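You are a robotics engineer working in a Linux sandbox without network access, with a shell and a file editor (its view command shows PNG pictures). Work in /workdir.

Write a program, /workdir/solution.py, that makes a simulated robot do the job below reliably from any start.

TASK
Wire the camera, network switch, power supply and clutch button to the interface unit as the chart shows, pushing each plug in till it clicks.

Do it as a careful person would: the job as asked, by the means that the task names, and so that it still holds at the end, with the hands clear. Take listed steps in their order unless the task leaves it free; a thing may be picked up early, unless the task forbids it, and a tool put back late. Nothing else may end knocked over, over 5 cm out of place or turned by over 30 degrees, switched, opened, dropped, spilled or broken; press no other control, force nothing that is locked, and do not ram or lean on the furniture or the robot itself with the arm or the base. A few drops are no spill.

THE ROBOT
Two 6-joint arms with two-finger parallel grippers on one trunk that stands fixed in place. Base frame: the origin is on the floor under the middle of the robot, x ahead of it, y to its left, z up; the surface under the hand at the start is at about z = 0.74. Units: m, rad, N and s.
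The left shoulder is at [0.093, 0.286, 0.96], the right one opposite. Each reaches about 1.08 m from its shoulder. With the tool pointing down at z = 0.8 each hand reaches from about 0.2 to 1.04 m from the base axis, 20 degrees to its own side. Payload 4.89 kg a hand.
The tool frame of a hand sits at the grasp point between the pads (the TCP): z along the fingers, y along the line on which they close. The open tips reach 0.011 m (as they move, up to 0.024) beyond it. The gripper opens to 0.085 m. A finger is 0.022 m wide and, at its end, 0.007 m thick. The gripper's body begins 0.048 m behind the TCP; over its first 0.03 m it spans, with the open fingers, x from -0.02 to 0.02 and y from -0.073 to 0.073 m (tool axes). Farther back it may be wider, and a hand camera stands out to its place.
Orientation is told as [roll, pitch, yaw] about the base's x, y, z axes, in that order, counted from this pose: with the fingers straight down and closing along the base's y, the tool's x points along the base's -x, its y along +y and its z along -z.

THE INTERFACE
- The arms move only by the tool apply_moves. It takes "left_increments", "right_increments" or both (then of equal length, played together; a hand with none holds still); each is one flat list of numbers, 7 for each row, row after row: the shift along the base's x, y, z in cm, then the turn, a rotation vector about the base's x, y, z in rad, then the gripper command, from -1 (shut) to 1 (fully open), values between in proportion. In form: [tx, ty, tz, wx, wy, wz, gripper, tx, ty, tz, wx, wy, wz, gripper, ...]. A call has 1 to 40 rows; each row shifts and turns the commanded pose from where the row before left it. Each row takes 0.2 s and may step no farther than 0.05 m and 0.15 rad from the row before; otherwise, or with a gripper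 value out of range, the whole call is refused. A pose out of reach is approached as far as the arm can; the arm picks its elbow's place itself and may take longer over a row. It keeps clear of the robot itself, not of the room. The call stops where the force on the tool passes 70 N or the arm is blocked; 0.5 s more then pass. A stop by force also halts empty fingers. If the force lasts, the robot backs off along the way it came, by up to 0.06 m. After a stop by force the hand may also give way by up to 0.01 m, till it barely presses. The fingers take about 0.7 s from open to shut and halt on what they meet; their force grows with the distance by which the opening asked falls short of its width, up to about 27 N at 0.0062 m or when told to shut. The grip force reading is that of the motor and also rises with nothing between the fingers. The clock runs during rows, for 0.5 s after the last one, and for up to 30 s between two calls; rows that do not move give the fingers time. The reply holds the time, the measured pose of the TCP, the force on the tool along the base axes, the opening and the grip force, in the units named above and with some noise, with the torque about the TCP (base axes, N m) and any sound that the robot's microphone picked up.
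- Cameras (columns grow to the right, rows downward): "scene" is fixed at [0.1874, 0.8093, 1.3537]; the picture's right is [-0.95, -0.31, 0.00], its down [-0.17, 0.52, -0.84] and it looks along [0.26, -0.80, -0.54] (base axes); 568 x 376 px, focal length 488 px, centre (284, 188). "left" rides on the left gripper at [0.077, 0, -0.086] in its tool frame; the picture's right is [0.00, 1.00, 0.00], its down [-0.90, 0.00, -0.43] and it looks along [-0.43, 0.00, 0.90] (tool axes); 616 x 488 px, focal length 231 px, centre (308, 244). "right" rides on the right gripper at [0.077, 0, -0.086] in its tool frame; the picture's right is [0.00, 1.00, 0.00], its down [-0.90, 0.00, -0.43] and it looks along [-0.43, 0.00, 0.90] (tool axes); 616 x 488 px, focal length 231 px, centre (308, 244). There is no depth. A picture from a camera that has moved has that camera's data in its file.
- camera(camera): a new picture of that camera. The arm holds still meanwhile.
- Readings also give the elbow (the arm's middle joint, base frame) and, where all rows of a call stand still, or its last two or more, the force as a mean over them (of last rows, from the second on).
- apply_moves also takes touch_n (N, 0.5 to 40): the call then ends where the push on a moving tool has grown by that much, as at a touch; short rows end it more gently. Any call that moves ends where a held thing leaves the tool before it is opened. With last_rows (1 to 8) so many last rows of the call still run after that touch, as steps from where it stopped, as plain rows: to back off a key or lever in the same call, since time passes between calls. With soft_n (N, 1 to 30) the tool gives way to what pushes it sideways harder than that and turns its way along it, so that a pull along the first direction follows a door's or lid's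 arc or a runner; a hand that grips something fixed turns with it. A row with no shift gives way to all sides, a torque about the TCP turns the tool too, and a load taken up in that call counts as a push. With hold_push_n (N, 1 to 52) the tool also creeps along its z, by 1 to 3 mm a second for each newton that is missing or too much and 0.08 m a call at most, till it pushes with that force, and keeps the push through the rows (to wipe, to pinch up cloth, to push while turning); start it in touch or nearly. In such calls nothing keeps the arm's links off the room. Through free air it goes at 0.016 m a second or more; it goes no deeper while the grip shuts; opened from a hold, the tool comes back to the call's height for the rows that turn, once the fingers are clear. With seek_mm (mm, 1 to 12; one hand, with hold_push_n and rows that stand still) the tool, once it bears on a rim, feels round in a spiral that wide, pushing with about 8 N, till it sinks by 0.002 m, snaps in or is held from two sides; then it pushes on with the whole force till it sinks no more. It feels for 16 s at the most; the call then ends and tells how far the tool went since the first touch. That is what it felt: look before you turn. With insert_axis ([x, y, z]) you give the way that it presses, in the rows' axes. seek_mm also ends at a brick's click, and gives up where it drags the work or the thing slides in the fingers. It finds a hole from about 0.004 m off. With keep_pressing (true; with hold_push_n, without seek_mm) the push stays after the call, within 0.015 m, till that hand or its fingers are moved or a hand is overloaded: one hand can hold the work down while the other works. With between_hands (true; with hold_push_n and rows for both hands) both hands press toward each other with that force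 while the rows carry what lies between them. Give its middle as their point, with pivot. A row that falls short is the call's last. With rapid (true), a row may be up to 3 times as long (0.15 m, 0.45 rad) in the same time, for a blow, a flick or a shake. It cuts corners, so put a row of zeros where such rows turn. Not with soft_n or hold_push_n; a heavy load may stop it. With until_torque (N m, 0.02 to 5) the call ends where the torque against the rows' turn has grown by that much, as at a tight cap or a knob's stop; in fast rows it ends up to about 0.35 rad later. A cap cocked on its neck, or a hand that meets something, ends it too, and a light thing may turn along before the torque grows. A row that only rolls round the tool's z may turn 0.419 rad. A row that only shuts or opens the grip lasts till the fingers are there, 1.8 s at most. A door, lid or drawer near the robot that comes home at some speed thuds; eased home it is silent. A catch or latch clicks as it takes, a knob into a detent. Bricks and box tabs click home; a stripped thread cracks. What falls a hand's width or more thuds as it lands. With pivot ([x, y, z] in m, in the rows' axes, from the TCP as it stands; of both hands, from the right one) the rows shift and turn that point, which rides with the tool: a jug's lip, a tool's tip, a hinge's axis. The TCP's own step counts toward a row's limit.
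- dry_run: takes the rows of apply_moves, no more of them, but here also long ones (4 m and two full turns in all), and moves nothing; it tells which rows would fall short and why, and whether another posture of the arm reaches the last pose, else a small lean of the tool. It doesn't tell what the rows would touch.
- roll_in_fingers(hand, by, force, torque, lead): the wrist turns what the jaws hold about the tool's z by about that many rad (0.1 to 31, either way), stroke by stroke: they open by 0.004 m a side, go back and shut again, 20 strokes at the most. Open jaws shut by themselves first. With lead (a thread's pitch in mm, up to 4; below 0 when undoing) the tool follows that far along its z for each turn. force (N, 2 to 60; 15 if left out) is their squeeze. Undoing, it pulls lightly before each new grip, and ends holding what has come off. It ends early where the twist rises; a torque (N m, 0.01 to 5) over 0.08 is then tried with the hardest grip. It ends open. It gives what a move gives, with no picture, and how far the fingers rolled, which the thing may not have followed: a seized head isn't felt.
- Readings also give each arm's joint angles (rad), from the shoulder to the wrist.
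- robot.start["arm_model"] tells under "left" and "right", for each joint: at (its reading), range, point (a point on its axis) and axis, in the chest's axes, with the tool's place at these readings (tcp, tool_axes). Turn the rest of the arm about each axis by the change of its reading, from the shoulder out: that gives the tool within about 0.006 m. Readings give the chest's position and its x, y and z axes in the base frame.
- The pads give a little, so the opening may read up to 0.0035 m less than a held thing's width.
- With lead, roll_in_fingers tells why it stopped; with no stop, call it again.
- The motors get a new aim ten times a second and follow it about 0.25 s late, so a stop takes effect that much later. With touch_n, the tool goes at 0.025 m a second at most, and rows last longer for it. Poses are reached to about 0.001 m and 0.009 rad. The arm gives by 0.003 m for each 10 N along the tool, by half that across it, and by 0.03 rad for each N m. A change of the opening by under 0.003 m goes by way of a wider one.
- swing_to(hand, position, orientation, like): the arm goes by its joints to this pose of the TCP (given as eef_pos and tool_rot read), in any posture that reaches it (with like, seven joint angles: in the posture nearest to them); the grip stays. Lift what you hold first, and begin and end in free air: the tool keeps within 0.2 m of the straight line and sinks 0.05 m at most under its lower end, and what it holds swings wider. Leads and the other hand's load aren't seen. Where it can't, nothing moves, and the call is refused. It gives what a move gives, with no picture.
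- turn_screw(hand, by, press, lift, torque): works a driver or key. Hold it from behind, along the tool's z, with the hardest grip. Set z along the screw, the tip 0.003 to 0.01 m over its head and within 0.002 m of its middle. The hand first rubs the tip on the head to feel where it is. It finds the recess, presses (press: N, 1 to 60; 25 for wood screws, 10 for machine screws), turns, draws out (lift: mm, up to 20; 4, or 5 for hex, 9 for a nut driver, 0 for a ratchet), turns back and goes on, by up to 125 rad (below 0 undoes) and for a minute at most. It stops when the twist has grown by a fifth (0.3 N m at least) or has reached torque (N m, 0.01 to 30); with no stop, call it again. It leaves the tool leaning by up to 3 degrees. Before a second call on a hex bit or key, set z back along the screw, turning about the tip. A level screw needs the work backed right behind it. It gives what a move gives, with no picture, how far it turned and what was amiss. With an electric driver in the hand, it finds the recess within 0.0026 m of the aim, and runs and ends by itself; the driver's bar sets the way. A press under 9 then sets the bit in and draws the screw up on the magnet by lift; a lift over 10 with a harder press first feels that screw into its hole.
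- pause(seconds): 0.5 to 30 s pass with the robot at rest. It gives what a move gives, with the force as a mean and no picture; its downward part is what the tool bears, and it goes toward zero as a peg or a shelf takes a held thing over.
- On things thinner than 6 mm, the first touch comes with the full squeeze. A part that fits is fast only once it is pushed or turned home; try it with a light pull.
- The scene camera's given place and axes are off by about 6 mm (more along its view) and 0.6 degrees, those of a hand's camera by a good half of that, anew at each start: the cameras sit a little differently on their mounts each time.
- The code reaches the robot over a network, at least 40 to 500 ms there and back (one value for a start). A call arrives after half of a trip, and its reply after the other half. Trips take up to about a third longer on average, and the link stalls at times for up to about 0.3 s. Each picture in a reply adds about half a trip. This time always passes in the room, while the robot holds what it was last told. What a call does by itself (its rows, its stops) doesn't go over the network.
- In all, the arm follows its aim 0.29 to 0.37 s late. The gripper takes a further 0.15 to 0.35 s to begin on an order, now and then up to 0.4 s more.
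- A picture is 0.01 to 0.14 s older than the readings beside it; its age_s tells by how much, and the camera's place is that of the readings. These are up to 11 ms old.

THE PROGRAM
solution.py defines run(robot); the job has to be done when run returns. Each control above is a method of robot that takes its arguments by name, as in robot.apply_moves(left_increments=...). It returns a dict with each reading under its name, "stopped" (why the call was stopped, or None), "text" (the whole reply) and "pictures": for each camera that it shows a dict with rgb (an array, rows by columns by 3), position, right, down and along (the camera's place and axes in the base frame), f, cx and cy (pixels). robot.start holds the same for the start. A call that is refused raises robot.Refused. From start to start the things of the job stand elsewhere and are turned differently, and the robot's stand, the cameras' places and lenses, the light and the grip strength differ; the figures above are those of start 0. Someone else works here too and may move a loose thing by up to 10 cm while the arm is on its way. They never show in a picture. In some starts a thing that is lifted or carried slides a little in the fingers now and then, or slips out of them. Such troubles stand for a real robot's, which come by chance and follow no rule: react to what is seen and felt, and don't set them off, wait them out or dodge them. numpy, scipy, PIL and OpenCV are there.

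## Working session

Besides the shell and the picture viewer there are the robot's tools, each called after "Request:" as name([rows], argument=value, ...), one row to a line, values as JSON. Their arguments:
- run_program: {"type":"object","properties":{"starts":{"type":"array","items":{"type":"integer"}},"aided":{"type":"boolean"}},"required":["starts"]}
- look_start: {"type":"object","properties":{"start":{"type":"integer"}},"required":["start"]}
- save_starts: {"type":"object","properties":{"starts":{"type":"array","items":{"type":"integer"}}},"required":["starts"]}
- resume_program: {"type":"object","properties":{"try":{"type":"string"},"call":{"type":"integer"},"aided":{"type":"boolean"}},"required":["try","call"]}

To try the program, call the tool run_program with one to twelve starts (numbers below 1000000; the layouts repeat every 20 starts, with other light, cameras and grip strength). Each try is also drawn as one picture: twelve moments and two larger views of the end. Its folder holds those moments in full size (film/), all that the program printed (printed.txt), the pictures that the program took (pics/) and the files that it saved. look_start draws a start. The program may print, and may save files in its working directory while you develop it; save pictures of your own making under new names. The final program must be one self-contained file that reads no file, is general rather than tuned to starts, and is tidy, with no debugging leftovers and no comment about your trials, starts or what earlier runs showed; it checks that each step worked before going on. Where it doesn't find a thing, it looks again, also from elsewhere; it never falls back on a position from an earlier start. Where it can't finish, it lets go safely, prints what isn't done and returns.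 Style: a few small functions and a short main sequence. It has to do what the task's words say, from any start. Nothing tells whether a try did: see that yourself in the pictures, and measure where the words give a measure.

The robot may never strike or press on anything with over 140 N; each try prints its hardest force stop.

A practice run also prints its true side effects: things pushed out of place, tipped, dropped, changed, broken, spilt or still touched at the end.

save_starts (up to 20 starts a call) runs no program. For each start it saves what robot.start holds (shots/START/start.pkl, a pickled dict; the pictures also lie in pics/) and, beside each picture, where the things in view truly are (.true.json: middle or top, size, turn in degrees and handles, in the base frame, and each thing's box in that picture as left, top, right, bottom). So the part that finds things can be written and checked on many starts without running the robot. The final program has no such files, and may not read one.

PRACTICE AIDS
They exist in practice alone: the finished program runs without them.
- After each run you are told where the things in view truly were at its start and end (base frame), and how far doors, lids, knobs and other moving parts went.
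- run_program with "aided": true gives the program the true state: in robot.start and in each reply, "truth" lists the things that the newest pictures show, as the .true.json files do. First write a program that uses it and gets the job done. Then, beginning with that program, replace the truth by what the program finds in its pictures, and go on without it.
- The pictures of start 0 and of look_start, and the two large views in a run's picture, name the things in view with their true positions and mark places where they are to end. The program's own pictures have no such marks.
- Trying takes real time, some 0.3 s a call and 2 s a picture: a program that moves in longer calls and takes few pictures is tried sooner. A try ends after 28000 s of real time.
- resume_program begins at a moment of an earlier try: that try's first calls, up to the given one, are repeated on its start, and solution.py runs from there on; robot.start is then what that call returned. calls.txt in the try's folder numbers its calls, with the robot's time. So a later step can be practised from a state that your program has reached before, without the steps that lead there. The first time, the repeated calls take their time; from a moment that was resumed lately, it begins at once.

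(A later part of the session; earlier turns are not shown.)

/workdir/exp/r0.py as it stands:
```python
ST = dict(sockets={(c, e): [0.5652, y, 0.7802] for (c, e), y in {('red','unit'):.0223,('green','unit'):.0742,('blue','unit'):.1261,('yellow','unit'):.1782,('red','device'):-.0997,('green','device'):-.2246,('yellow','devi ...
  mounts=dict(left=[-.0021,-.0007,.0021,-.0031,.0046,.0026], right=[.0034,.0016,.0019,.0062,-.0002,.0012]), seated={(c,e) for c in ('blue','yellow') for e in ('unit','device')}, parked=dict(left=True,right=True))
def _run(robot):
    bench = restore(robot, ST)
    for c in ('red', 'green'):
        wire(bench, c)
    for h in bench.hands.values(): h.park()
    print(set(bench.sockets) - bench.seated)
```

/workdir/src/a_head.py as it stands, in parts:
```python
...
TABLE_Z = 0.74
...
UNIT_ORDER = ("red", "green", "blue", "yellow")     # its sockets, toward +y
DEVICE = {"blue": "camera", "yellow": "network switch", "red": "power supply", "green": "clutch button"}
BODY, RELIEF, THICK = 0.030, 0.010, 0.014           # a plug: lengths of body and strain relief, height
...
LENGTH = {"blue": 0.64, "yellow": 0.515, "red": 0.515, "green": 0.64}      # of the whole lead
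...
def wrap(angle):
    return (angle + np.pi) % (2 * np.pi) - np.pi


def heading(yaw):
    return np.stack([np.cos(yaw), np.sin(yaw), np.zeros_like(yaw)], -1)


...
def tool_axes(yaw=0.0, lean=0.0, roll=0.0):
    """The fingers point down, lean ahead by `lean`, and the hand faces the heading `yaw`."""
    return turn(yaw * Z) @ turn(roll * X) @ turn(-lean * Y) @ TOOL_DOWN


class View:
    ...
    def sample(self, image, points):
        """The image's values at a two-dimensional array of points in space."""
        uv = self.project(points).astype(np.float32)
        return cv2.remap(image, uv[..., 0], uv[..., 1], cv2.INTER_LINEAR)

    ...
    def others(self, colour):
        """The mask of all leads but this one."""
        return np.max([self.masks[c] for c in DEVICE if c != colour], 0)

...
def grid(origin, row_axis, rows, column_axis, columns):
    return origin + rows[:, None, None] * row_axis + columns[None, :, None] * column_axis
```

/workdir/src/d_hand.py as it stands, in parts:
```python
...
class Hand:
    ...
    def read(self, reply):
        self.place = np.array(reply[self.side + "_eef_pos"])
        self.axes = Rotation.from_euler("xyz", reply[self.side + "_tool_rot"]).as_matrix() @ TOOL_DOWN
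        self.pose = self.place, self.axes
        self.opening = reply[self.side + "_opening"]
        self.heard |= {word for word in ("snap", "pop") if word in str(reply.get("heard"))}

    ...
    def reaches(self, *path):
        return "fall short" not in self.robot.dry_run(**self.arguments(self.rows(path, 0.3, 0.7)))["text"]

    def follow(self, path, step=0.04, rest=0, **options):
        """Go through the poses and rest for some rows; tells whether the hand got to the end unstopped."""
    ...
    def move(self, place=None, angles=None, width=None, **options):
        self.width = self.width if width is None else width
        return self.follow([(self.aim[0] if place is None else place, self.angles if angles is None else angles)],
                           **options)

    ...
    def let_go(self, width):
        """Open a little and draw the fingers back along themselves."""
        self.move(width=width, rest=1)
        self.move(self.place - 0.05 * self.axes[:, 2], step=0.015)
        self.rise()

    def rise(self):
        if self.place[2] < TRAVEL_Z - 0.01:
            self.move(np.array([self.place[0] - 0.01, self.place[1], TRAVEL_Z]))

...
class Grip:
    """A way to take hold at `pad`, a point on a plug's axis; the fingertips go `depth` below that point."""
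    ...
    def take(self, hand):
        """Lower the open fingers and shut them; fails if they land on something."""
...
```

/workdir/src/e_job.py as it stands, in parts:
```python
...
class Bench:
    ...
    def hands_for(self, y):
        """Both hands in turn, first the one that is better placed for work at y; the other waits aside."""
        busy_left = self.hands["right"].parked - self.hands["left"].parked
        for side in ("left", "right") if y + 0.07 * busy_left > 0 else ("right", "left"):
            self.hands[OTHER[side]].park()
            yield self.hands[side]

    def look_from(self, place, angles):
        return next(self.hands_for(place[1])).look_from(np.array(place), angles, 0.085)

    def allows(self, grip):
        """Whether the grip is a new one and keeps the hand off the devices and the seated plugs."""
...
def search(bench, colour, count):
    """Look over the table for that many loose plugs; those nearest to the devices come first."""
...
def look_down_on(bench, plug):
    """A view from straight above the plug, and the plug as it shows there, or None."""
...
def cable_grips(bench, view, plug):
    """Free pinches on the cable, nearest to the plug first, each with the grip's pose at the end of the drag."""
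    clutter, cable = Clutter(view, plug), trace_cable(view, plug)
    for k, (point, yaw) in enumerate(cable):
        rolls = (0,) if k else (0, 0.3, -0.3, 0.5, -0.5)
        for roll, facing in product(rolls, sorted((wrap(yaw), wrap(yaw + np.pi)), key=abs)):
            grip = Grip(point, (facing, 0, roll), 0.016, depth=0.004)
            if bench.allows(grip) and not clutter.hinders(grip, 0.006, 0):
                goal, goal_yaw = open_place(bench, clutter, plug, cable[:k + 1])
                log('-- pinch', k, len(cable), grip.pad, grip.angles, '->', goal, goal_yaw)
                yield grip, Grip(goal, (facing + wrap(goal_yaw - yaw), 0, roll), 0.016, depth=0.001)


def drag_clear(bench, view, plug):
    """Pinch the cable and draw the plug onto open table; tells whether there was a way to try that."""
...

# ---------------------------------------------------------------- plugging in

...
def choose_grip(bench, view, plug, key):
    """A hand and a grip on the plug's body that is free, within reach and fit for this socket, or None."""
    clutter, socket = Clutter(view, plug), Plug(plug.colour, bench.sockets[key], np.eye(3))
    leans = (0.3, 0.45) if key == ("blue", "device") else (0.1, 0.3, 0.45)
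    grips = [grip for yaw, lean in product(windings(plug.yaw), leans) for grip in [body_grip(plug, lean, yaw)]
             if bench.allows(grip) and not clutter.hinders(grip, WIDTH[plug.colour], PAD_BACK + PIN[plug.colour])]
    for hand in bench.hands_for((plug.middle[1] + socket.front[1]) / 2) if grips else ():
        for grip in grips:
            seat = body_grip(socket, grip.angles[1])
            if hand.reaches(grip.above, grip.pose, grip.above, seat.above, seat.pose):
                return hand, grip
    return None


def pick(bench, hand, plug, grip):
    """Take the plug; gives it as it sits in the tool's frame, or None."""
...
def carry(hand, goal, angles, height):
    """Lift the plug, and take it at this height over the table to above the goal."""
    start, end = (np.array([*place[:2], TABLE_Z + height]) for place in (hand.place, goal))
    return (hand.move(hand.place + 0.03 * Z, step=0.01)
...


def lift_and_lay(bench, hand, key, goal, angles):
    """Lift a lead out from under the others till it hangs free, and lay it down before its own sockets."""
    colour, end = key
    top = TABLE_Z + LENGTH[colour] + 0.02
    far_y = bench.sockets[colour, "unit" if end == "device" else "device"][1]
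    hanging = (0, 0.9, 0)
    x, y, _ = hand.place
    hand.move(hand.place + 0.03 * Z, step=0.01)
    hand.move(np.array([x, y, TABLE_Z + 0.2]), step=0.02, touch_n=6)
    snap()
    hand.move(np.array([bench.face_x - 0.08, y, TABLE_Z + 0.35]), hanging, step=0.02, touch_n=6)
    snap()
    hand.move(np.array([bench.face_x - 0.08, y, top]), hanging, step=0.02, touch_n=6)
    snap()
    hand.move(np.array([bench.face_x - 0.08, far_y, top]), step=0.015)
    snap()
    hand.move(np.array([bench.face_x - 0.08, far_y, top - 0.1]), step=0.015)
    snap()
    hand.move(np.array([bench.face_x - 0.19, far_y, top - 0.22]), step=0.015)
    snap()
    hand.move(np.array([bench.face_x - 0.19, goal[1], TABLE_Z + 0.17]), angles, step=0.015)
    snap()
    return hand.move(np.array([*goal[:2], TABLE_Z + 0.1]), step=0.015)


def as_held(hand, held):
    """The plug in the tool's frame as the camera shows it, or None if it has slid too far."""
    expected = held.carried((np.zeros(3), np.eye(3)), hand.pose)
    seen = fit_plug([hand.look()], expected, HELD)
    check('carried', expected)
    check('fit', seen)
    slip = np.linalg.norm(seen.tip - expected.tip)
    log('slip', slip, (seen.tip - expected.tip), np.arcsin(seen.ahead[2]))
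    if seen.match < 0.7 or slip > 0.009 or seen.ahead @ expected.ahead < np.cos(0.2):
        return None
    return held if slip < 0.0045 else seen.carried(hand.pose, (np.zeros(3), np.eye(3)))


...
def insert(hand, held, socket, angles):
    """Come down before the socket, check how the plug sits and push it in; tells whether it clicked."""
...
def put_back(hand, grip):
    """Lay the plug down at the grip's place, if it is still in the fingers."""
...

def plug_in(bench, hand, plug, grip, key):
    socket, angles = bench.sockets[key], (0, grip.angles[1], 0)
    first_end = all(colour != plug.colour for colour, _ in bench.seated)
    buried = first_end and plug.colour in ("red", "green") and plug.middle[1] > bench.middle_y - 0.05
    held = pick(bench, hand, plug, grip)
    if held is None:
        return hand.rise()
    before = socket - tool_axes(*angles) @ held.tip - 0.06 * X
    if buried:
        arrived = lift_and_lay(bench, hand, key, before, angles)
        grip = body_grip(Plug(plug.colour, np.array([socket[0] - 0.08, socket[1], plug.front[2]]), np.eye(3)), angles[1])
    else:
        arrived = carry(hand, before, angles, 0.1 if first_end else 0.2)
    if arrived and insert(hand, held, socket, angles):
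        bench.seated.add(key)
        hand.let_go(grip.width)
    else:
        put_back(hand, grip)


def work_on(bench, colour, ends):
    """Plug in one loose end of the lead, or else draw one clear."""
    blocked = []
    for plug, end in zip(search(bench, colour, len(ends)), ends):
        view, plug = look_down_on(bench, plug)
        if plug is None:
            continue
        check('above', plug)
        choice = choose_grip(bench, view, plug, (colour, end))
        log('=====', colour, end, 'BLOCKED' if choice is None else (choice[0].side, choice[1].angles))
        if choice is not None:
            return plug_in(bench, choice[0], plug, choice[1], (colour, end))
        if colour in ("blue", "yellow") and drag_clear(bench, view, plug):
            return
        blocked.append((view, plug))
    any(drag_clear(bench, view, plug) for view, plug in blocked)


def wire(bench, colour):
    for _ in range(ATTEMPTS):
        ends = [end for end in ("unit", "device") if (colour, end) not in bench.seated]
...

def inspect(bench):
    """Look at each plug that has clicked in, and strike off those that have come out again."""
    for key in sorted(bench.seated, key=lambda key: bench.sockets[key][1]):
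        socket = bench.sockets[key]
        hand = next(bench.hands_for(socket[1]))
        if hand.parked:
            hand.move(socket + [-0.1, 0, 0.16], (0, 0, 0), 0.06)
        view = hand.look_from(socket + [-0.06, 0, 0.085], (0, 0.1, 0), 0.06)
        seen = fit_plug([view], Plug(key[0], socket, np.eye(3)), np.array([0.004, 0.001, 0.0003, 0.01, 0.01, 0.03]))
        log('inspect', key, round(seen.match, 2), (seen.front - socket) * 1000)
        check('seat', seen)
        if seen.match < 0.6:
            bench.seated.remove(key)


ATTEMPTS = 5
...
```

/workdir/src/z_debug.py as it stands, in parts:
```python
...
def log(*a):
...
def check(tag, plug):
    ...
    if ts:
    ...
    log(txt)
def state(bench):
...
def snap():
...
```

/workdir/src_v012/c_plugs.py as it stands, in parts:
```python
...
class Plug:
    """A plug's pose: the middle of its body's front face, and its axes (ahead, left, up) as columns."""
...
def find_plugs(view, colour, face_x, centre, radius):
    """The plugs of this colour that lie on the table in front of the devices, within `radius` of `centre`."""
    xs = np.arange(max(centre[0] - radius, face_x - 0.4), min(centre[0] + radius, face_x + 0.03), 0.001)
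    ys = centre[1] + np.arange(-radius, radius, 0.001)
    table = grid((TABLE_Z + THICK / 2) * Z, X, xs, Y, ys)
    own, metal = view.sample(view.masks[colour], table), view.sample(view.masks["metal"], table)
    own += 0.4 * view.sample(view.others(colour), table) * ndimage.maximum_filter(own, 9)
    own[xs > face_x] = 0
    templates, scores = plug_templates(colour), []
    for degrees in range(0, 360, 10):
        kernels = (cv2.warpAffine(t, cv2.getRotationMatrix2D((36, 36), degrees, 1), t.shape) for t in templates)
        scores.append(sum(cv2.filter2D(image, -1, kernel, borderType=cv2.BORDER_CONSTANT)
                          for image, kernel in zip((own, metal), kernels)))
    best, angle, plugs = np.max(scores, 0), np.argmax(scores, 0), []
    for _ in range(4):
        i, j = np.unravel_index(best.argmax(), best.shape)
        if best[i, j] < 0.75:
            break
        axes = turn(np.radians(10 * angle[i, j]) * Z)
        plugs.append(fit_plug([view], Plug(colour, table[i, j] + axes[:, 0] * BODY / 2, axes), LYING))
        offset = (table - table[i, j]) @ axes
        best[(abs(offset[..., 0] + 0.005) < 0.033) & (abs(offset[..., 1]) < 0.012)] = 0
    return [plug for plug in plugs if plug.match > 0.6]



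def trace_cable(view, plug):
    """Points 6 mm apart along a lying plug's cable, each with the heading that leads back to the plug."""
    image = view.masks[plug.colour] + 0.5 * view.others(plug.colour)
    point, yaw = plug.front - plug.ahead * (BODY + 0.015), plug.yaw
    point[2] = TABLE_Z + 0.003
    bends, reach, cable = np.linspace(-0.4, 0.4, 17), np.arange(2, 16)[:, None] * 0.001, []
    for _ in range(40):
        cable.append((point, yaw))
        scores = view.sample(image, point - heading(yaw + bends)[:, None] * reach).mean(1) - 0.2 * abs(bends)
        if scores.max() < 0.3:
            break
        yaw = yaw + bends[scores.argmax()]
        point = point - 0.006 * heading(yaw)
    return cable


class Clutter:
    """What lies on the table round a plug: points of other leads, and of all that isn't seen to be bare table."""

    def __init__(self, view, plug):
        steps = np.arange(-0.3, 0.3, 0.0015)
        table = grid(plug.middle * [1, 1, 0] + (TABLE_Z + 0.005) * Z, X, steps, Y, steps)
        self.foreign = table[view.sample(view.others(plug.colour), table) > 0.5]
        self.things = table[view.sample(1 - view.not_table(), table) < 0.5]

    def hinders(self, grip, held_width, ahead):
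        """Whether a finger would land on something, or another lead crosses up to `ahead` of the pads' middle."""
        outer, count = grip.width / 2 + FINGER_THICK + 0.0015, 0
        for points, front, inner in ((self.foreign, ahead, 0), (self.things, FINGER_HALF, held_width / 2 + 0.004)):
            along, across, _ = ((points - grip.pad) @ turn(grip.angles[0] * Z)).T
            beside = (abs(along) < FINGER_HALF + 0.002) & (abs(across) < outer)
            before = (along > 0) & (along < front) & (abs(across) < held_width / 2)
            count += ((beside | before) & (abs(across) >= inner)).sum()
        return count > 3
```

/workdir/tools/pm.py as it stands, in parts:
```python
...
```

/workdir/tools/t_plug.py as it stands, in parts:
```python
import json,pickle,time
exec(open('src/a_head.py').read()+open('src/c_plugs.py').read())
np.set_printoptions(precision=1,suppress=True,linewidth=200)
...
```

View /workdir/v/a.png

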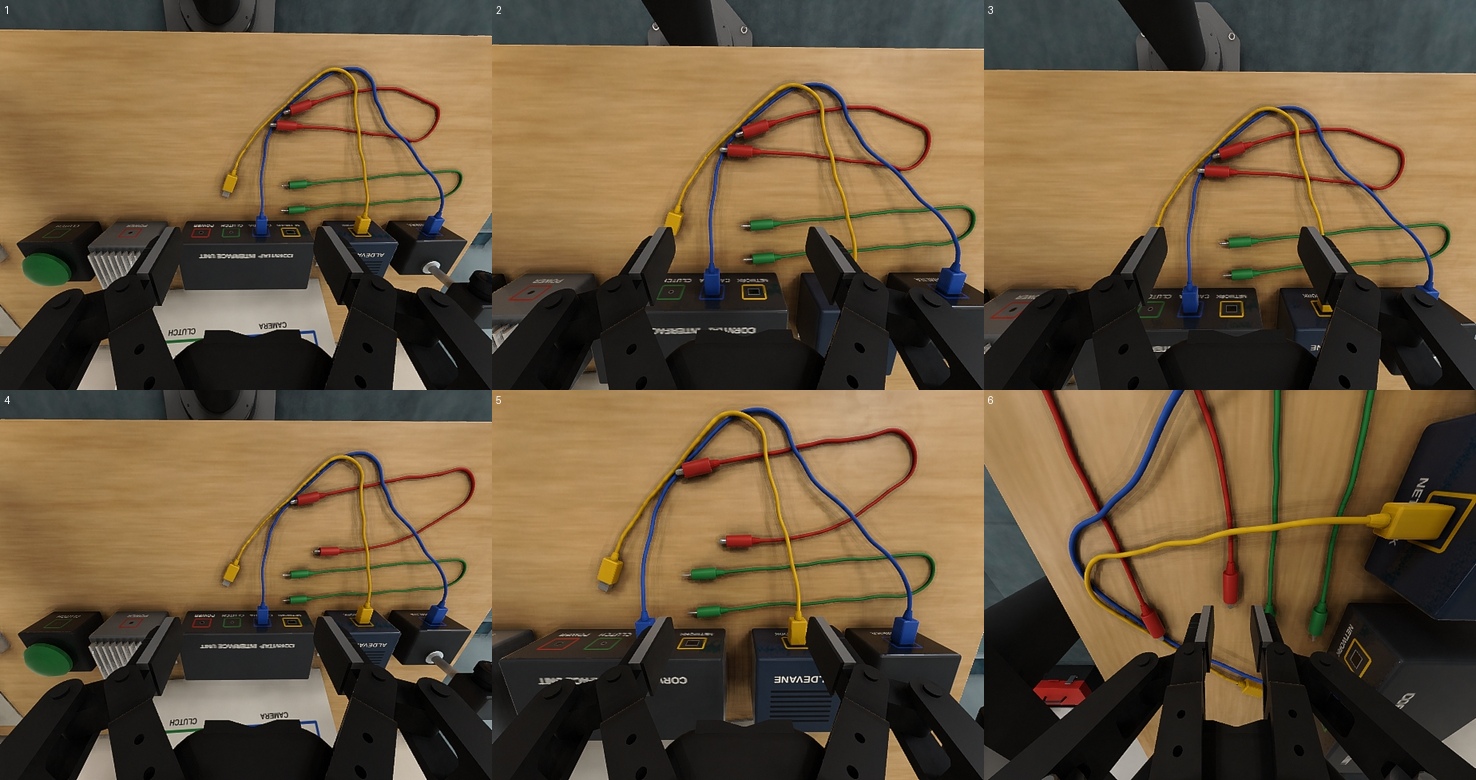

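```bash
cd /workdir && python3 - <<'E'
p='src/c_plugs.py'; s=open(p).read()
s=s.replace('''    return [plug for plug in plugs if plug.match > 0.6]



def trace_cable(view, plug):
    """Points 6 mm apart along a lying plug's cable, each with the heading that leads back to the plug."""''','''    return [plug for plug in plugs if plug.match > 0.6]


def trace_cable(view, plug, length):
    """Points 6 mm apart along a lying plug's cable, each with the heading that leads back to the plug."""''')
s=s.replace("    for _ in range(40):\n        cable.append","    for _ in range(int(length / 0.006)):\n        cable.append")
s=s.replace('''    """What lies on the table round a plug: points of other leads, and of all that isn't seen to be bare table."""

    def __init__(self, view, plug):
        steps = np.arange(-0.3, 0.3, 0.0015)
        table = grid(plug.middle * [1, 1, 0] + (TABLE_Z + 0.005) * Z, X, steps, Y, steps)
        self.foreign = table[view.sample(view.others(plug.colour), table) > 0.5]''','''    """What lies on the table below a camera: points of other leads, and of all that isn't seen to be bare table."""

    def __init__(self, view, colour):
        steps = np.arange(-0.3, 0.3, 0.0015)
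        table = grid(np.array([*view.place[:2], TABLE_Z + 0.005]), X, steps, Y, steps)
        self.foreign = table[view.sample(view.others(colour), table) > 0.5]''')
open(p,'w').write(s)
p='src/a_head.py'; s=open(p).read()
s=s.replace('"red": "power supply", "green": "clutch button"}','"green": "clutch button", "red": "power supply"}')
open(p,'w').write(s)
p='src/e_job.py'; s=open(p).read()
s=s.replace("Clutter(view, plug), trace_cable(view, plug)","Clutter(view, plug.colour), trace_cable(view, plug, 0.24)")
s=s.replace("Clutter(view, plug), Plug(","Clutter(view, plug.colour), Plug(")
a=s.index('def lift_and_lay('); b=s.index('def as_held(')
s=s[:a]+s[b:]
a=s.index('def plug_in('); b=s.index('def inspect(')
s=s[:a]+'''def plug_in(bench, hand, plug, grip, key):
    socket, angles = bench.sockets[key], (0, grip.angles[1], 0)
    height = 0.2 if any(colour == plug.colour for colour, _ in bench.seated) else 0.1
    held = pick(bench, hand, plug, grip)
    if held is None:
        hand.rise()
    elif (carry(hand, socket - tool_axes(*angles) @ held.tip - 0.06 * X, angles, height)
          and insert(hand, held, socket, angles)):
        bench.seated.add(key)
        hand.let_go(grip.width)
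    else:
        put_back(hand, grip)


def work_on(bench, colour, plugs, ends):
    """Plug in one loose end of the lead, or else draw one clear."""
    for plug, end in zip(plugs, ends):
        view, plug = look_down_on(bench, plug)
        if plug is None:
            continue
        check('above', plug)
        choice = choose_grip(bench, view, plug, (colour, end))
        log('=====', colour, end, 'BLOCKED' if choice is None else (choice[0].side, choice[1].angles))
        if choice is not None:
            return plug_in(bench, choice[0], plug, choice[1], (colour, end))
        if drag_clear(bench, view, plug):
            return


def wire(bench, colour):
    for attempt in range(ATTEMPTS):
        ends = [end for end in ("unit", "device") if (colour, end) not in bench.seated]
        if not ends:
            return
        state(bench)
        plugs = search(bench, colour, len(ends))
        buried = colour in LAY_AT and len(ends) == 2 and any(p.middle[1] > bench.middle_y - 0.04 for p in plugs)
        if not (buried and attempt < 3 and lift_out(bench, plugs)):
            work_on(bench, colour, plugs, ends)


'''+s[b:]
a=s.index('# ---------------------------------------------------------------- plugging in')
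s=s[:a]+'''LAY_AT = {"green": -0.1, "red": -0.15}


def bend_grips(bench, plug):
    """Free pinches near the middle of the plug's cable, each with how far from the middle it is."""
    half = LENGTH[plug.colour] / 2 - BODY - 0.015
    spot = plug.middle - plug.ahead * half / 2
    for _ in range(2):
        view = bench.look_from((min(spot[0], bench.face_x - 0.12), spot[1], TABLE_Z + 0.22), (0, 0, 0))
        cable = trace_cable(view, plug, half + 0.1)
        spot = cable[min(int(half / 0.006), len(cable) - 1)][0] + 0.05 * plug.ahead
    clutter = Clutter(view, plug.colour)
    log('-- traced', len(cable), half / 0.006, spot)
    for k in sorted(range(len(cable)), key=lambda k: abs(0.006 * k - half)):
        (point, yaw), off = cable[k], abs(0.006 * k - half)
        for facing in sorted((wrap(yaw), wrap(yaw + np.pi)), key=abs):
            grip = Grip(point, (facing, 0, 0), 0.022, depth=0.004)
            if off < 0.1 and bench.allows(grip) and not clutter.hinders(grip, 0.01, 0):
                yield grip, off


def lift_out(bench, plugs):
    """Lift a lead by its middle out from under the others, and lay its plugs before their own sockets."""
    colour, ends = plugs[0].colour, np.mean([plug.middle for plug in plugs], 0)
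    goal, goal_yaw = np.array([bench.face_x - 0.13, bench.middle_y + LAY_AT[colour], TABLE_Z]), -1.15
    ways = list(islice((way for plug in plugs for way in bend_grips(bench, plug)), 4))
    for hand in bench.hands_for(ways[0][0].pad[1] - 0.15) if ways else ():
        for grip, off in ways:
            reach, top = np.linalg.norm(ends - grip.pad), LENGTH[colour] / 2 + off + 0.09
            angles = grip.angles + [wrap(goal_yaw - np.arctan2(*(ends - grip.pad)[1::-1])), 0, 0]
            lifted = np.array([min(grip.pad[0], bench.face_x - 0.13), grip.pad[1], TABLE_Z + top]), grip.angles
            laying = [(goal - heading(goal_yaw) * share * reach + height * Z, angles)
                      for share, height in ((0.25, top), (0.3, top - 0.08), (0.7, 0.7 * reach), (1, 0.05))]
            if hand.reaches(grip.above, grip.pose, lifted, *laying):
                log('-- lift', hand.side, grip.pad, grip.angles, off, reach, angles)
                hand.move(*grip.above, grip.width)
                if grip.take(hand) and hand.opening > 0.0005:
                    hand.move(hand.place + 0.03 * Z, step=0.01)
                    snap()
                    if hand.follow([lifted], step=0.02, touch_n=6):
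                        snap()
                        hand.follow(laying, step=0.015)
                    else:
                        hand.move(grip.place + 0.03 * Z, step=0.015)
                    snap()
                bench.failed.append(grip.pad)
                hand.let_go(grip.width)
                return True
    return False


'''+s[a:]
open(p,'w').write(s)
E
sed -i "s/for c in ('red', 'green')/for c in ('green', 'red')/" exp/r0.py; ./build.sh
```

```text
(no output)
```

Request:
run_program(starts=[0,2,5], aided=true)

```text
start 0: the program ran to its end; ended at 577 s after 317 calls; force stops 0; side effects: none; picture: runs/014_start0/film.png
truly, at the start (base frame, m): blue lead middle [0.416, -0.094, 0.743]; blue plug middle [0.387, 0.067, 0.747], turned 19.0 degrees; blue plug middle [0.339, 0.05, 0.747], turned 19.0 degrees; yellow lead middle [0.495, -0.057, 0.743]; yellow plug middle [0.499, 0.079, 0.747], turned 9.0 degrees; yellow plug middle [0.449, 0.071, 0.747], turned 9.0 degrees; red lead middle [0.376, 0.281, 0.743]; red plug middle [0.391, 0.148, 0.747], turned 176.0 degrees; red plug middle [0.341, 0.151, 0.747], turned 176.0 degrees; green lead middle [0.5, 0.353, 0.743]; green plug middle [0.539, 0.192, 0.747], turned -175.0 degrees; green plug middle [0.489, 0.187, 0.747], turned -175.0 degrees
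truly, at the end (base frame, m): blue lead middle [0.408, 0.277, 0.756]; blue plug middle [0.549, 0.127, 0.78], turned -92.0 degrees; blue plug middle [0.549, 0.425, 0.781], turned -89.0 degrees; yellow lead middle [0.483, 0.273, 0.762]; yellow plug middle [0.551, 0.3, 0.78], turned -90.0 degrees; yellow plug middle [0.551, 0.178, 0.78], turned -90.0 degrees; red lead middle [0.422, -0.036, 0.76]; red plug middle [0.55, 0.022, 0.78], turned -90.0 degrees; red plug middle [0.549, -0.1, 0.781], turned -90.0 degrees; green lead middle [0.271, -0.062, 0.696]; green plug middle [0.368, 0.033, 0.747], turned -48.0 degrees; green plug middle [0.352, 0.043, 0.747], turned -41.0 degrees; toothed slide middle [0.375, -0.651, 0.76], turned -90.0 degrees; new pinion middle [0.4, -0.55, 0.751], turned -90.0 degrees; thumb nut middle [0.53, -0.54, 0.747], turned -90.0 degrees; thumb nut middle [0.53, -0.48, 0.747], turned -90.0 degrees
Not plugged: {('green', 'unit'), ('green', 'device')}

start 2: the program ran to its end; ended at 716 s after 345 calls; force stops 0; side effects: none; picture: runs/014_start2/film.png
truly, at the start (base frame, m): blue lead middle [0.484, -0.334, 0.743]; blue plug middle [0.427, -0.18, 0.747], turned 28.0 degrees; blue plug middle [0.384, -0.206, 0.747], turned 30.0 degrees; yellow lead middle [0.473, -0.318, 0.745]; yellow plug middle [0.572, -0.225, 0.747], turned -33.0 degrees; yellow plug middle [0.531, -0.195, 0.747], turned -37.0 degrees; red lead middle [0.425, 0.108, 0.743]; red plug middle [0.423, -0.025, 0.747], turned 169.0 degrees; red plug middle [0.374, -0.015, 0.747], turned 168.0 degrees; green lead middle [0.568, 0.072, 0.743]; green plug middle [0.55, -0.097, 0.747], turned 146.0 degrees; green plug middle [0.509, -0.068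, 0.747], turned 146.0 degrees; thumb nut middle [0.58, -0.68, 0.747], turned -90.0 degrees; wiring chart middle [0.878, -0.285, 0.873], turned -95.0 degrees; gear cover middle [0.68, -0.69, 0.76], turned -90.0 degrees
truly, at the end (base frame, m): blue lead middle [0.46, 0.059, 0.754]; blue plug middle [0.599, -0.074, 0.78], turned -90.0 degrees; blue plug middle [0.599, 0.225, 0.78], turned -89.0 degrees; yellow lead middle [0.431, -0.068, 0.752]; yellow plug middle [0.601, -0.022, 0.78], turned -89.0 degrees; yellow plug middle [0.433, -0.059, 0.748], turned -153.0 degrees; red lead middle [0.474, -0.226, 0.764]; red plug middle [0.6, -0.178, 0.78], turned -90.0 degrees; red plug middle [0.6, -0.3, 0.78], turned -90.0 degrees; green lead middle [0.433, -0.218, 0.752]; green plug middle [0.433, 0.038, 0.748], turned -43.0 degrees; green plug middle [0.601, -0.425, 0.78], turned -90.0 degrees; new pinion middle [0.45, -0.75, 0.751], turned -90.0 degrees; thumb nut middle [0.58, -0.68, 0.747], turned -90.0 degrees; thumb nut middle [0.58, -0.74, 0.747], turned -90.0 degrees; toothed slide middle [0.425, -0.851, 0.76], turned -90.0 degrees
Not plugged: {('yellow', 'device'), ('green', 'unit')}

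start 5: the program ran to its end; ended at 614 s after 345 calls; force stops 0; side effects: none; picture: runs/014_start5/film.png
truly, at the start (base frame, m): blue lead middle [0.366, -0.222, 0.743]; blue plug middle [0.425, -0.069, 0.747], turned -12.0 degrees; blue plug middle [0.376, -0.059, 0.747], turned -12.0 degrees; yellow lead middle [0.557, -0.173, 0.743]; yellow plug middle [0.541, -0.037, 0.747], turned 22.0 degrees; yellow plug middle [0.494, -0.056, 0.747], turned 22.0 degrees; red lead middle [0.377, 0.229, 0.743]; red plug middle [0.414, 0.1, 0.747], turned -175.0 degrees; red plug middle [0.364, 0.095, 0.747], turned -175.0 degrees; green lead middle [0.446, 0.396, 0.743]; green plug middle [0.558, 0.274, 0.747], turned -146.0 degrees; green plug middle [0.516, 0.246, 0.747], turned -146.0 degrees; thumb nut middle [0.58, -0.48, 0.747], turned -90.0 degrees; gear cover middle [0.68, -0.49, 0.76], turned -90.0 degrees; wiring chart middle [0.912, 0.025, 0.873], turned -91.0 degrees
truly, at the end (base frame, m): blue lead middle [0.417, 0.328, 0.752]; blue plug middle [0.517, 0.167, 0.747], turned -129.0 degrees; blue plug middle [0.595, 0.417, 0.782], turned -70.0 degrees; yellow lead middle [0.532, 0.275, 0.762]; yellow plug middle [0.601, 0.3, 0.781], turned -91.0 degrees; yellow plug middle [0.601, 0.178, 0.781], turned -90.0 degrees; red lead middle [0.471, -0.008, 0.766]; red plug middle [0.473, -0.065, 0.747], turned -52.0 degrees; red plug middle [0.6, 0.022, 0.78], turned -84.0 degrees; green lead middle [0.457, -0.079, 0.757]; green plug middle [0.602, 0.074, 0.78], turned -90.0 degrees; green plug middle [0.602, -0.225, 0.78], turned -90.0 degrees; toothed slide middle [0.425, -0.651, 0.76], turned -90.0 degrees; new pinion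 middle [0.45, -0.55, 0.751], turned -90.0 degrees; thumb nut middle [0.58, -0.54, 0.747], turned -90.0 degrees; toothed slide middle [0.435, -0.769, 0.76], turned 90.0 degrees
Not plugged: {('red', 'device')}
```

```bash
cd /workdir && cat > tools/ev.sh <<'E'
#!/bin/bash
# events of a run
grep -E "=====|^-- (drag|lift|traced|lost|flip)|^depth|^slip|^inspect|PIC|left the tool|pop|out of reach|dry|!!" runs/$1*/log.txt | awk '/PIC/{p=$2; next} {print p, substr($0,1,125)}' | sed -n "${2:-1},${3:-400}p"
E
for s in 0 2 5; do echo; echo == $s; tools/ev.sh 014_start$s | grep -v slip; done
```

```text
== 0
PIC21 ===== blue unit ('left', array([1.906, 0.1  , 0.   ]))
PIC23 depth [ 0.0091 -0.0004  0.0011] {'snap'}
PIC25 ===== blue device ('left', array([1.6691, 0.3   , 0.    ]))
PIC27 depth [ 0.0086 -0.0004  0.0001] {'snap'}
PIC29 ===== yellow unit BLOCKED
PIC29 -- drag left [0.504 0.047 0.743]
PIC31 ===== yellow unit ('left', array([1.6342, 0.1   , 0.    ]))
PIC33 depth [0.0123 0.0001 0.0001] {'snap'}
PIC35 #139 dry left hand would fall short: row 5, 6, 7, 8 (row 5: joint 6 at its end (1 is at the shoulder); short by 0.009 m and 0
PIC35 #140 dry left hand would fall short: row 5, 6, 7, 8 (row 5: joint 6 at its end (1 is at the shoulder); short by 0.008 m and 0
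PIC35 #141 dry left hand would fall short: row 6, 7, 8, 9 (row 6: joint 6 at its end (1 is at the shoulder); short by 0.008 m and 0
PIC35 ===== yellow device ('left', array([-3.3502,  0.1   ,  0.    ]))
PIC37 depth [ 0.0113 -0.     -0.0001] {'snap'}
PIC40 -- traced 62 45.833333333333336 [0.4974 0.4314 0.743 ]
PIC40 -- lift left [0.4873 0.4811 0.743 ] [0.0106 0.     0.    ] 0.0010000000000000009 0.28927417878998163 [0.3387 0.     0.    ]
PIC46 -- traced 37 45.833333333333336 [0.2525 0.1153 0.743 ]
PIC48 -- traced 35 45.833333333333336 [0.2885 0.1901 0.743 ]
PIC49 ===== green unit BLOCKED
PIC49 -- drag left [0.3058 0.1439 0.743 ]
PIC52 -- traced 35 45.833333333333336 [0.2202 0.0825 0.743 ]
PIC54 -- traced 32 45.833333333333336 [0.2386 0.1093 0.743 ]
PIC55 ===== green unit BLOCKED
PIC55 -- drag left [0.3233 0.1222 0.743 ]
PIC57 ===== green unit BLOCKED
PIC58 ===== green device BLOCKED
PIC60 ===== green unit BLOCKED
PIC61 ===== green device BLOCKED
PIC64 -- traced 52 35.41666666666667 [0.4334 0.2865 0.743 ]
PIC64 -- lift left [0.4445 0.3353 0.743 ] [-0.9946  0.      0.    ] 0.00250000000000003 0.21991447573361098 [-0.1366  0.      0.   
PIC69 ===== red unit ('left', array([-0.8729,  0.1   ,  0.    ]))
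PIC71 depth [0.0107 0.     0.0003] {'snap'}
PIC73 ===== red device ('left', array([-0.6321,  0.1   ,  0.    ]))
PIC75 depth [ 0.0106 -0.0006  0.0012] {'snap'}

== 2
PIC21 ===== blue unit ('right', array([2.0692, 0.1   , 0.    ]))
PIC23 depth [0.0099 0.0005 0.    ] {'snap'}
PIC25 ===== blue device ('right', array([1.693, 0.3  , 0.   ]))
PIC27 depth [0.0108 0.0005 0.0054] {'snap'}
PIC29 ===== yellow unit ('right', array([-0.2045,  0.1   ,  0.    ]))
PIC31 depth [ 0.0146  0.0012 -0.0036] {'snap'}
PIC33 ===== yellow device BLOCKED
PIC35 ===== yellow device BLOCKED
PIC37 ===== yellow device BLOCKED
PIC39 ===== yellow device BLOCKED
PIC42 -- traced 62 45.833333333333336 [0.5671 0.1505 0.743 ]
PIC44 -- traced 62 45.833333333333336 [0.5576 0.1567 0.743 ]
PIC45 ===== green unit BLOCKED
PIC46 ===== green device BLOCKED
PIC46 -- drag right [0.5382 0.0855 0.743 ]
PIC49 -- traced 51 45.833333333333336 [0.5969 0.1646 0.743 ]
PIC51 -- traced 52 45.833333333333336 [0.6063 0.1834 0.743 ]
PIC52 ===== green unit BLOCKED
PIC53 ===== green device ('right', array([-1.8006,  0.1   ,  0.    ]))
PIC55 depth [0.0134 0.0002 0.0002] {'snap'}
PIC57 ===== green unit BLOCKED
PIC57 -- drag right [ 0.4688 -0.0342  0.743 ]
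PIC59 ===== green unit BLOCKED
PIC59 -- drag right [ 0.3777 -0.0691  0.743 ]
PIC61 ===== green unit BLOCKED
PIC61 -- drag right [0.4152 0.0043 0.743 ]
PIC64 -- traced 8 35.41666666666667 [ 0.4298 -0.0014  0.743 ]
PIC66 -- traced 52 35.41666666666667 [0.4363 0.1581 0.743 ]
PIC66 -- lift left [0.4452 0.2073 0.743 ] [-0.008  0.     0.   ] 0.00250000000000003 0.2267712635213046 [0.607 0.    0.   ]
PIC72 -- traced 33 35.41666666666667 [ 0.3657 -0.0036  0.743 ]
PIC72 -- lift right [ 0.325  -0.0326  0.743 ] [-0.8314  0.      0.    ] 0.020500000000000018 0.17842686568187374 [-1.1561  0.      
PIC77 ===== red unit ('right', array([-0.2747,  0.1   ,  0.    ]))
PIC79 depth [ 0.0106  0.0005 -0.    ] {'snap'}
PIC81 ===== red device ('right', array([-1.2373,  0.1   ,  0.    ]))
PIC83 depth [ 0.01    0.0003 -0.0002] {'snap'}

== 5
PIC21 ===== blue unit ('left', array([1.3619, 0.1   , 0.    ]))
PIC23 depth [ 0.0091 -0.0002 -0.0003] {'snap'}
PIC25 ===== blue device ('left', array([1.1826, 0.3   , 0.    ]))
PIC27 depth [ 0.0098 -0.0003 -0.0002] {'snap'}
PIC29 ===== yellow unit BLOCKED
PIC29 -- drag left [ 0.5535 -0.0664  0.743 ]
PIC31 ===== yellow unit ('left', array([1.7982, 0.1   , 0.    ]))
PIC33 depth [ 0.0142  0.0002 -0.0036] {'snap'}
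PIC35 ===== yellow device ('left', array([-2.315,  0.1  ,  0.   ]))
PIC37 depth [ 0.0118 -0.      0.0006] {'snap'}
PIC40 -- traced 15 45.833333333333336 [0.5218 0.3314 0.743 ]
PIC42 -- traced 62 45.833333333333336 [0.3982 0.457  0.743 ]
PIC42 -- lift left [0.3761 0.5031 0.743 ] [0.6837 0.     0.    ] 0.0010000000000000009 0.2887773421544394 [0.5123 0.     0.    ]
PIC48 -- traced 3 45.833333333333336 [0.502  0.0053 0.743 ]
PIC50 -- traced 12 45.833333333333336 [0.4117 0.1076 0.743 ]
PIC51 ===== green unit ('left', array([-1.3785,  0.1   ,  0.    ]))
PIC53 depth [0.0132 0.0001 0.    ] {'snap'}
PIC55 ===== green device ('left', array([0.4426, 0.1   , 0.    ]))
PIC57 depth [ 0.0146 -0.0004 -0.    ] {'snap'}
PIC60 -- traced 31 35.41666666666667 [0.3886 0.2595 0.743 ]
PIC60 -- lift left [0.3895 0.2916 0.743 ] [-1.4424  0.      0.    ] 0.05050000000000002 0.19294391230895103 [-1.0185  0.      0.   
PIC65 -- traced 34 35.41666666666667 [0.3984 0.2823 0.743 ]
PIC65 -- lift left [0.3918 0.2786 0.743 ] [-1.3702  0.      0.    ] 0.0685 0.17436900428314422 [-0.9268  0.      0.    ]
PIC67 #273 t474/960 l n2 [0.3781, 0.2789, 0.9002] [-0.002, 0.0, -1.37] F [0.4, 0.0, 1.1] op 0.0222  heard: pop
PIC70 -- traced 23 35.41666666666667 [0.3871 0.2583 0.743 ]
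PIC72 -- traced 46 35.41666666666667 [0.363 0.288 0.743]
PIC72 -- lift left [0.3821 0.3218 0.743 ] [-1.3263  0.      0.    ] 0.026500000000000024 0.18680292816040214 [-1.1116  0.      0.  
PIC77 ===== red unit ('left', array([-1.6189,  0.1   ,  0.    ]))
PIC79 depth [0.0093 0.0003 0.0003] {'snap', 'pop'}
PIC81 ===== red device ('left', array([-1.9637,  0.1   ,  0.    ]))
```

```bash
cd /workdir && python3 tools/pm.py 014_start0 4 0.65 28 34 38 41 42 43 44 62 65 66 67 68; cp v/a.png v/b.png;  python3 tools/pm.py 014_start5 4 0.65 28 34 38 43 44 45 46 58 61 62 63 66
```

```text
(no output)
```

View /workdir/v/b.png

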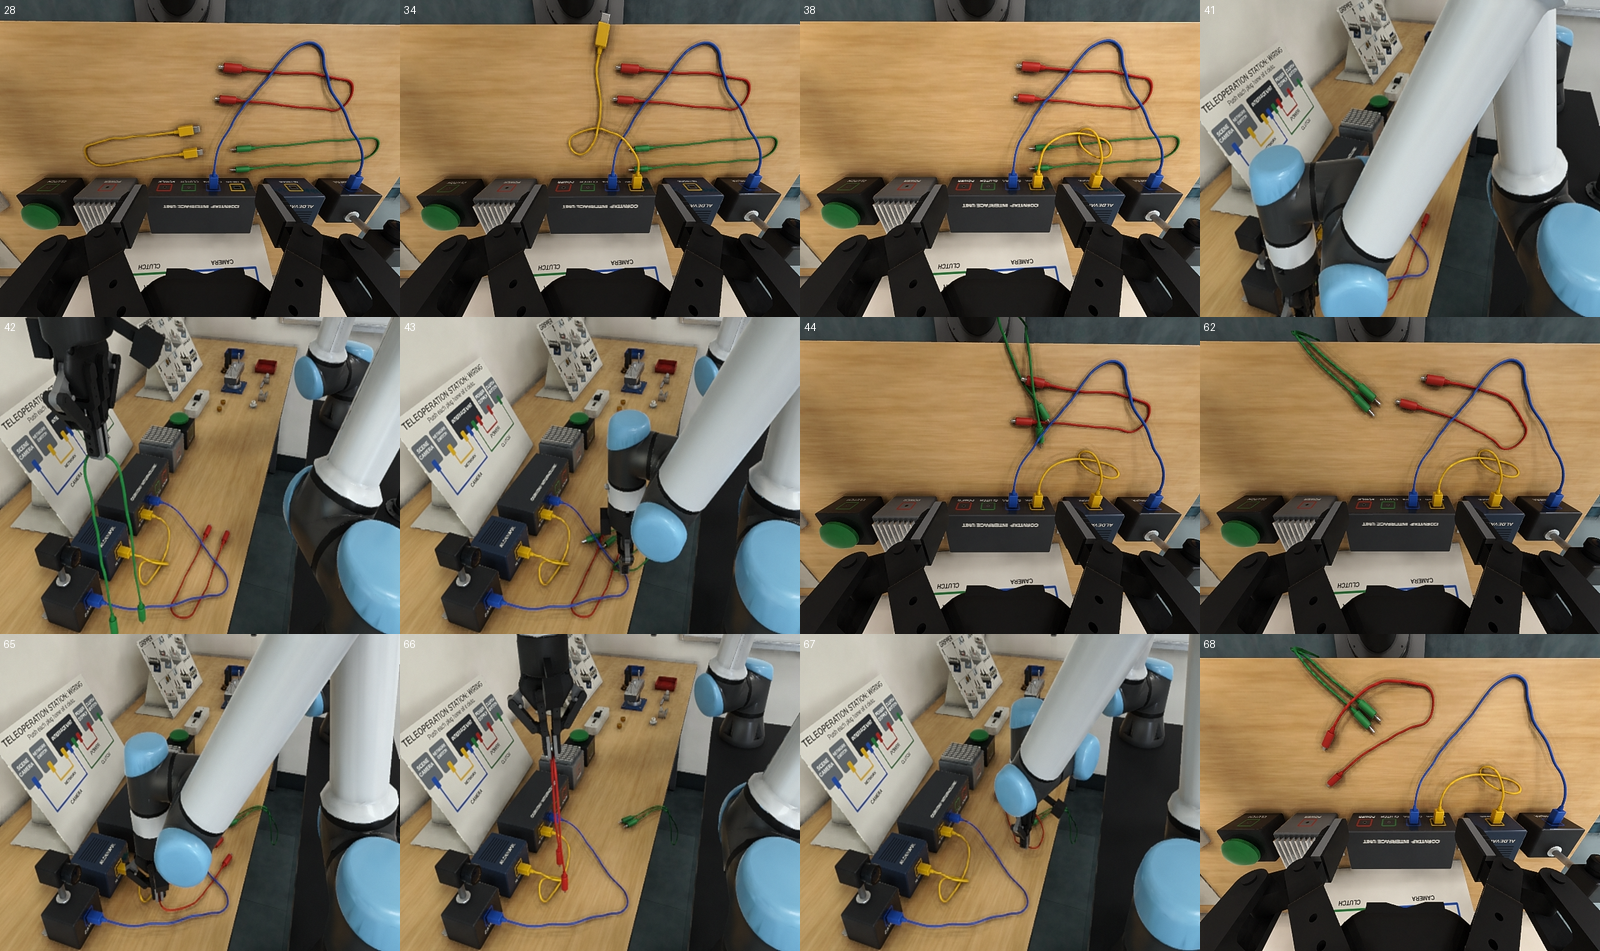

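View /workdir/v/a.png

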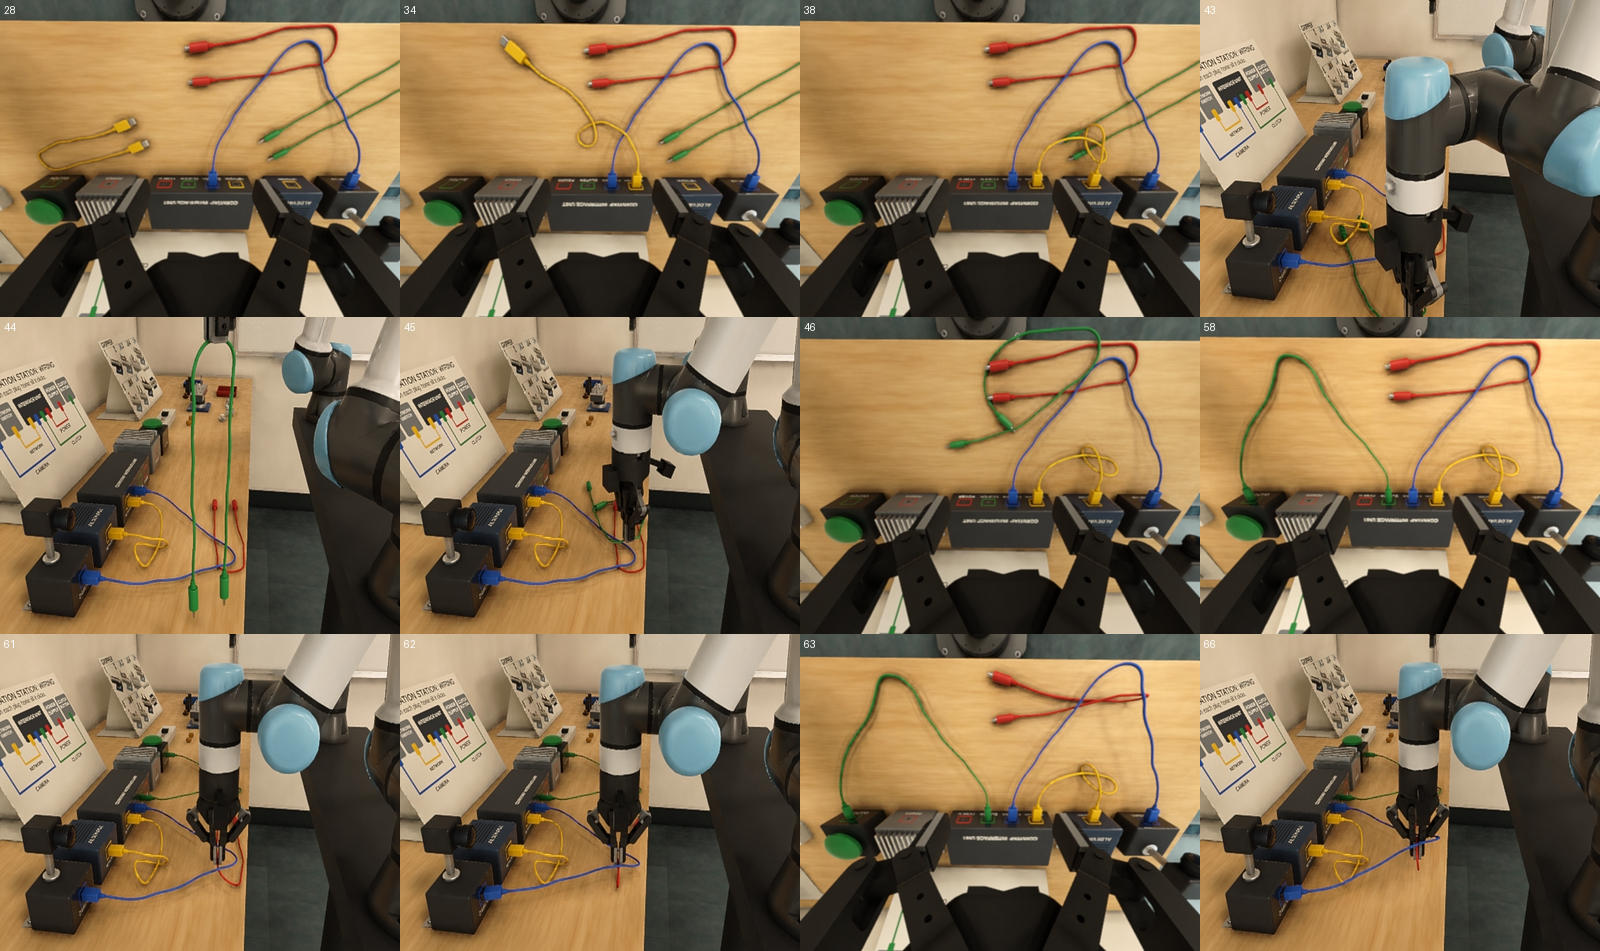

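```bash
cd /workdir && grep -E "^#2(4[4-9]|[5-9][0-9]) " runs/014_start5/log.txt | cut -c1-190 | sed 's/the force on the tool changed.*/TOUCH/' | head -48; python3 tools/pm.py 014_start5 3 1 60 65 68
```

```text
#244 t424/814 l n6 [0.3892, 0.2924, 0.7642] [0.0, 0.002, -1.447] F [0.2, 0.4, -0.2] op 0.0219 {'touch_n': 4} stopped in row 6 (left hand): TOUCH
#245 t426/818 l n2 [0.3891, 0.2924, 0.7645] [0.0, 0.002, -1.447] F [-0.12, 0.02, 0.73] op 0.0028 
#246 t427/824 l n4 [0.3894, 0.2924, 0.7952] [0.0, 0.002, -1.447] F [0.2, 0.3, 0.1] op 0.0028 
#247 PIC61 scene
#248 t434/853 l n18 [0.3907, 0.292, 0.9332] [0.004, 0.0, -1.449] F [2.4, 0.2, -3.5] op 0.0028 {'touch_n': 6} stopped in row 8 (left hand): TOUCH
#249 t436/866 l n10 [0.3881, 0.2927, 0.7927] [0.002, 0.002, -1.447] F [-0.4, -0.4, -0.1] op 0.0028 
#250 PIC62 scene
#251 t438/872 l n2 [0.3881, 0.2927, 0.7927] [0.0, 0.002, -1.447] F [0.16, -0.26, -0.12] op 0.022 
#252 t439/876 l n4 [0.3869, 0.2936, 0.8437] [0.002, 0.002, -1.447] F [0.1, 0.6, 0.8] op 0.022 
#253 t440/877 l n2 [0.3786, 0.2934, 0.8998] [0.002, 0.002, -1.447] F [-0.9, 0.2, -0.2] op 0.022 
#254 t444/881 l n16 [0.495, 0.101, 0.9605] [-0.005, 0.005, 0.003] F [-0.09, -0.51, 0.28] op 0.0851 
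#255 PIC63 left
#256 t449/889 l n6 [0.401, 0.2124, 0.9595] [-0.001, 0.002, 0.002] F [-0.51, 0.47, 0.16] op 0.0851 
#257 PIC64 left
#258 t451/892 l n4 [0.3967, 0.2903, 0.9579] [-0.001, 0.003, 0.002] F [0.06, 0.81, 0.21] op 0.0851 
#259 PIC65 left
#261 t454/896 l n13 [0.3915, 0.2786, 0.8998] [-0.003, 0.0, -1.363] F [-0.2, 0.0, -0.8] op 0.0216 
#262 t456/900 l n8 [0.3912, 0.2803, 0.7833] [-0.003, 0.0, -1.361] F [-1.0, 0.3, 0.4] op 0.0216 
#263 t457/901 l n1 [0.3914, 0.2784, 0.7846] [-0.002, 0.0, -1.361] F [-0.4, 0.2, -0.3] op 0.0216 
#264 t460/905 l n6 [0.3916, 0.278, 0.7639] [-0.002, 0.0, -1.361] F [0.1, -0.2, 1.0] op 0.0216 {'touch_n': 4} stopped in row 6 (left hand): TOUCH
#265 t461/910 l n2 [0.3915, 0.278, 0.7639] [-0.002, 0.0, -1.37] F [-0.17, -0.04, 0.0] op 0.0027 
#266 t463/915 l n4 [0.3919, 0.2772, 0.7947] [-0.002, 0.0, -1.37] F [0.3, -0.1, 0.0] op 0.0027 
#267 PIC66 scene
#268 t468/937 l n19 [0.3923, 0.2785, 0.9008] [-0.002, 0.0, -1.372] F [3.4, 0.1, -2.3] op 0.0027 {'touch_n': 6} stopped in row 7 (left hand): TOUCH
#269 t470/946 l n8 [0.3903, 0.2782, 0.7926] [-0.002, 0.0, -1.37] F [-0.2, 0.4, 0.1] op 0.0027 
#270 PIC67 scene
#271 t472/952 l n2 [0.3903, 0.2783, 0.7926] [-0.002, 0.0, -1.37] F [-0.13, 0.14, 0.03] op 0.0222 
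#272 t473/957 l n4 [0.3894, 0.2783, 0.8432] [-0.002, 0.0, -1.37] F [0.5, 0.3, 0.6] op 0.0222 
#273 t474/960 l n2 [0.3781, 0.2789, 0.9002] [-0.002, 0.0, -1.37] F [0.4, 0.0, 1.1] op 0.0222  heard: pop
#274 t478/963 l n15 [0.4951, 0.0996, 0.9595] [0.0, -0.003, 0.002] F [0.47, 0.07, -0.11] op 0.085 
#275 PIC68 left
#276 t483/970 l n7 [0.3578, 0.2089, 0.9616] [0.0, 0.001, 0.0] F [-0.67, 0.7, 0.04] op 0.085 
#277 PIC69 left
#278 t485/973 l n4 [0.3854, 0.2585, 0.9615] [0.0, 0.001, 0.0] F [0.34, 0.65, -0.01] op 0.085 
#279 PIC70 left
#280 t487/975 l n4 [0.3863, 0.2122, 0.9605] [0.0, 0.001, 0.0] F [0.05, -0.58, 0.27] op 0.085 
#281 PIC71 left
#282 t488/978 l n5 [0.362, 0.2882, 0.9611] [0.0, 0.001, 0.0] F [-0.22, 0.41, 0.08] op 0.085 
#283 PIC72 left
#285 t492/982 l n13 [0.3809, 0.3205, 0.9006] [0.005, 0.002, -1.327] F [-1.0, 0.6, -0.6] op 0.0223 
#286 t494/984 l n8 [0.3793, 0.3206, 0.7876] [0.002, 0.003, -1.325] F [-0.7, 0.7, -0.2] op 0.0223 
#287 t495/985 l n1 [0.3823, 0.3222, 0.7846] [0.002, 0.002, -1.325] F [-0.5, 1.2, -0.5] op 0.0223 
#288 t497/987 l n6 [0.383, 0.3216, 0.764] [0.002, 0.002, -1.325] F [-0.2, -1.2, 0.2] op 0.0223 {'touch_n': 4} stopped in row 6 (left hand): TOUCH
#289 t499/991 l n2 [0.3827, 0.3216, 0.7641] [0.002, 0.002, -1.325] F [-0.19, 0.0, 0.26] op 0.0037 
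#290 t500/995 l n4 [0.3816, 0.3218, 0.7935] [0.002, 0.003, -1.325] F [0.4, 0.8, -0.3] op 0.0031 
#291 PIC73 scene
#292 t514/1040 l n16 [0.3807, 0.3205, 1.1122] [0.002, 0.003, -1.325] F [1.2, 0.0, -0.1] op 0.0031 {'touch_n': 6}
#293 PIC74 scene
```

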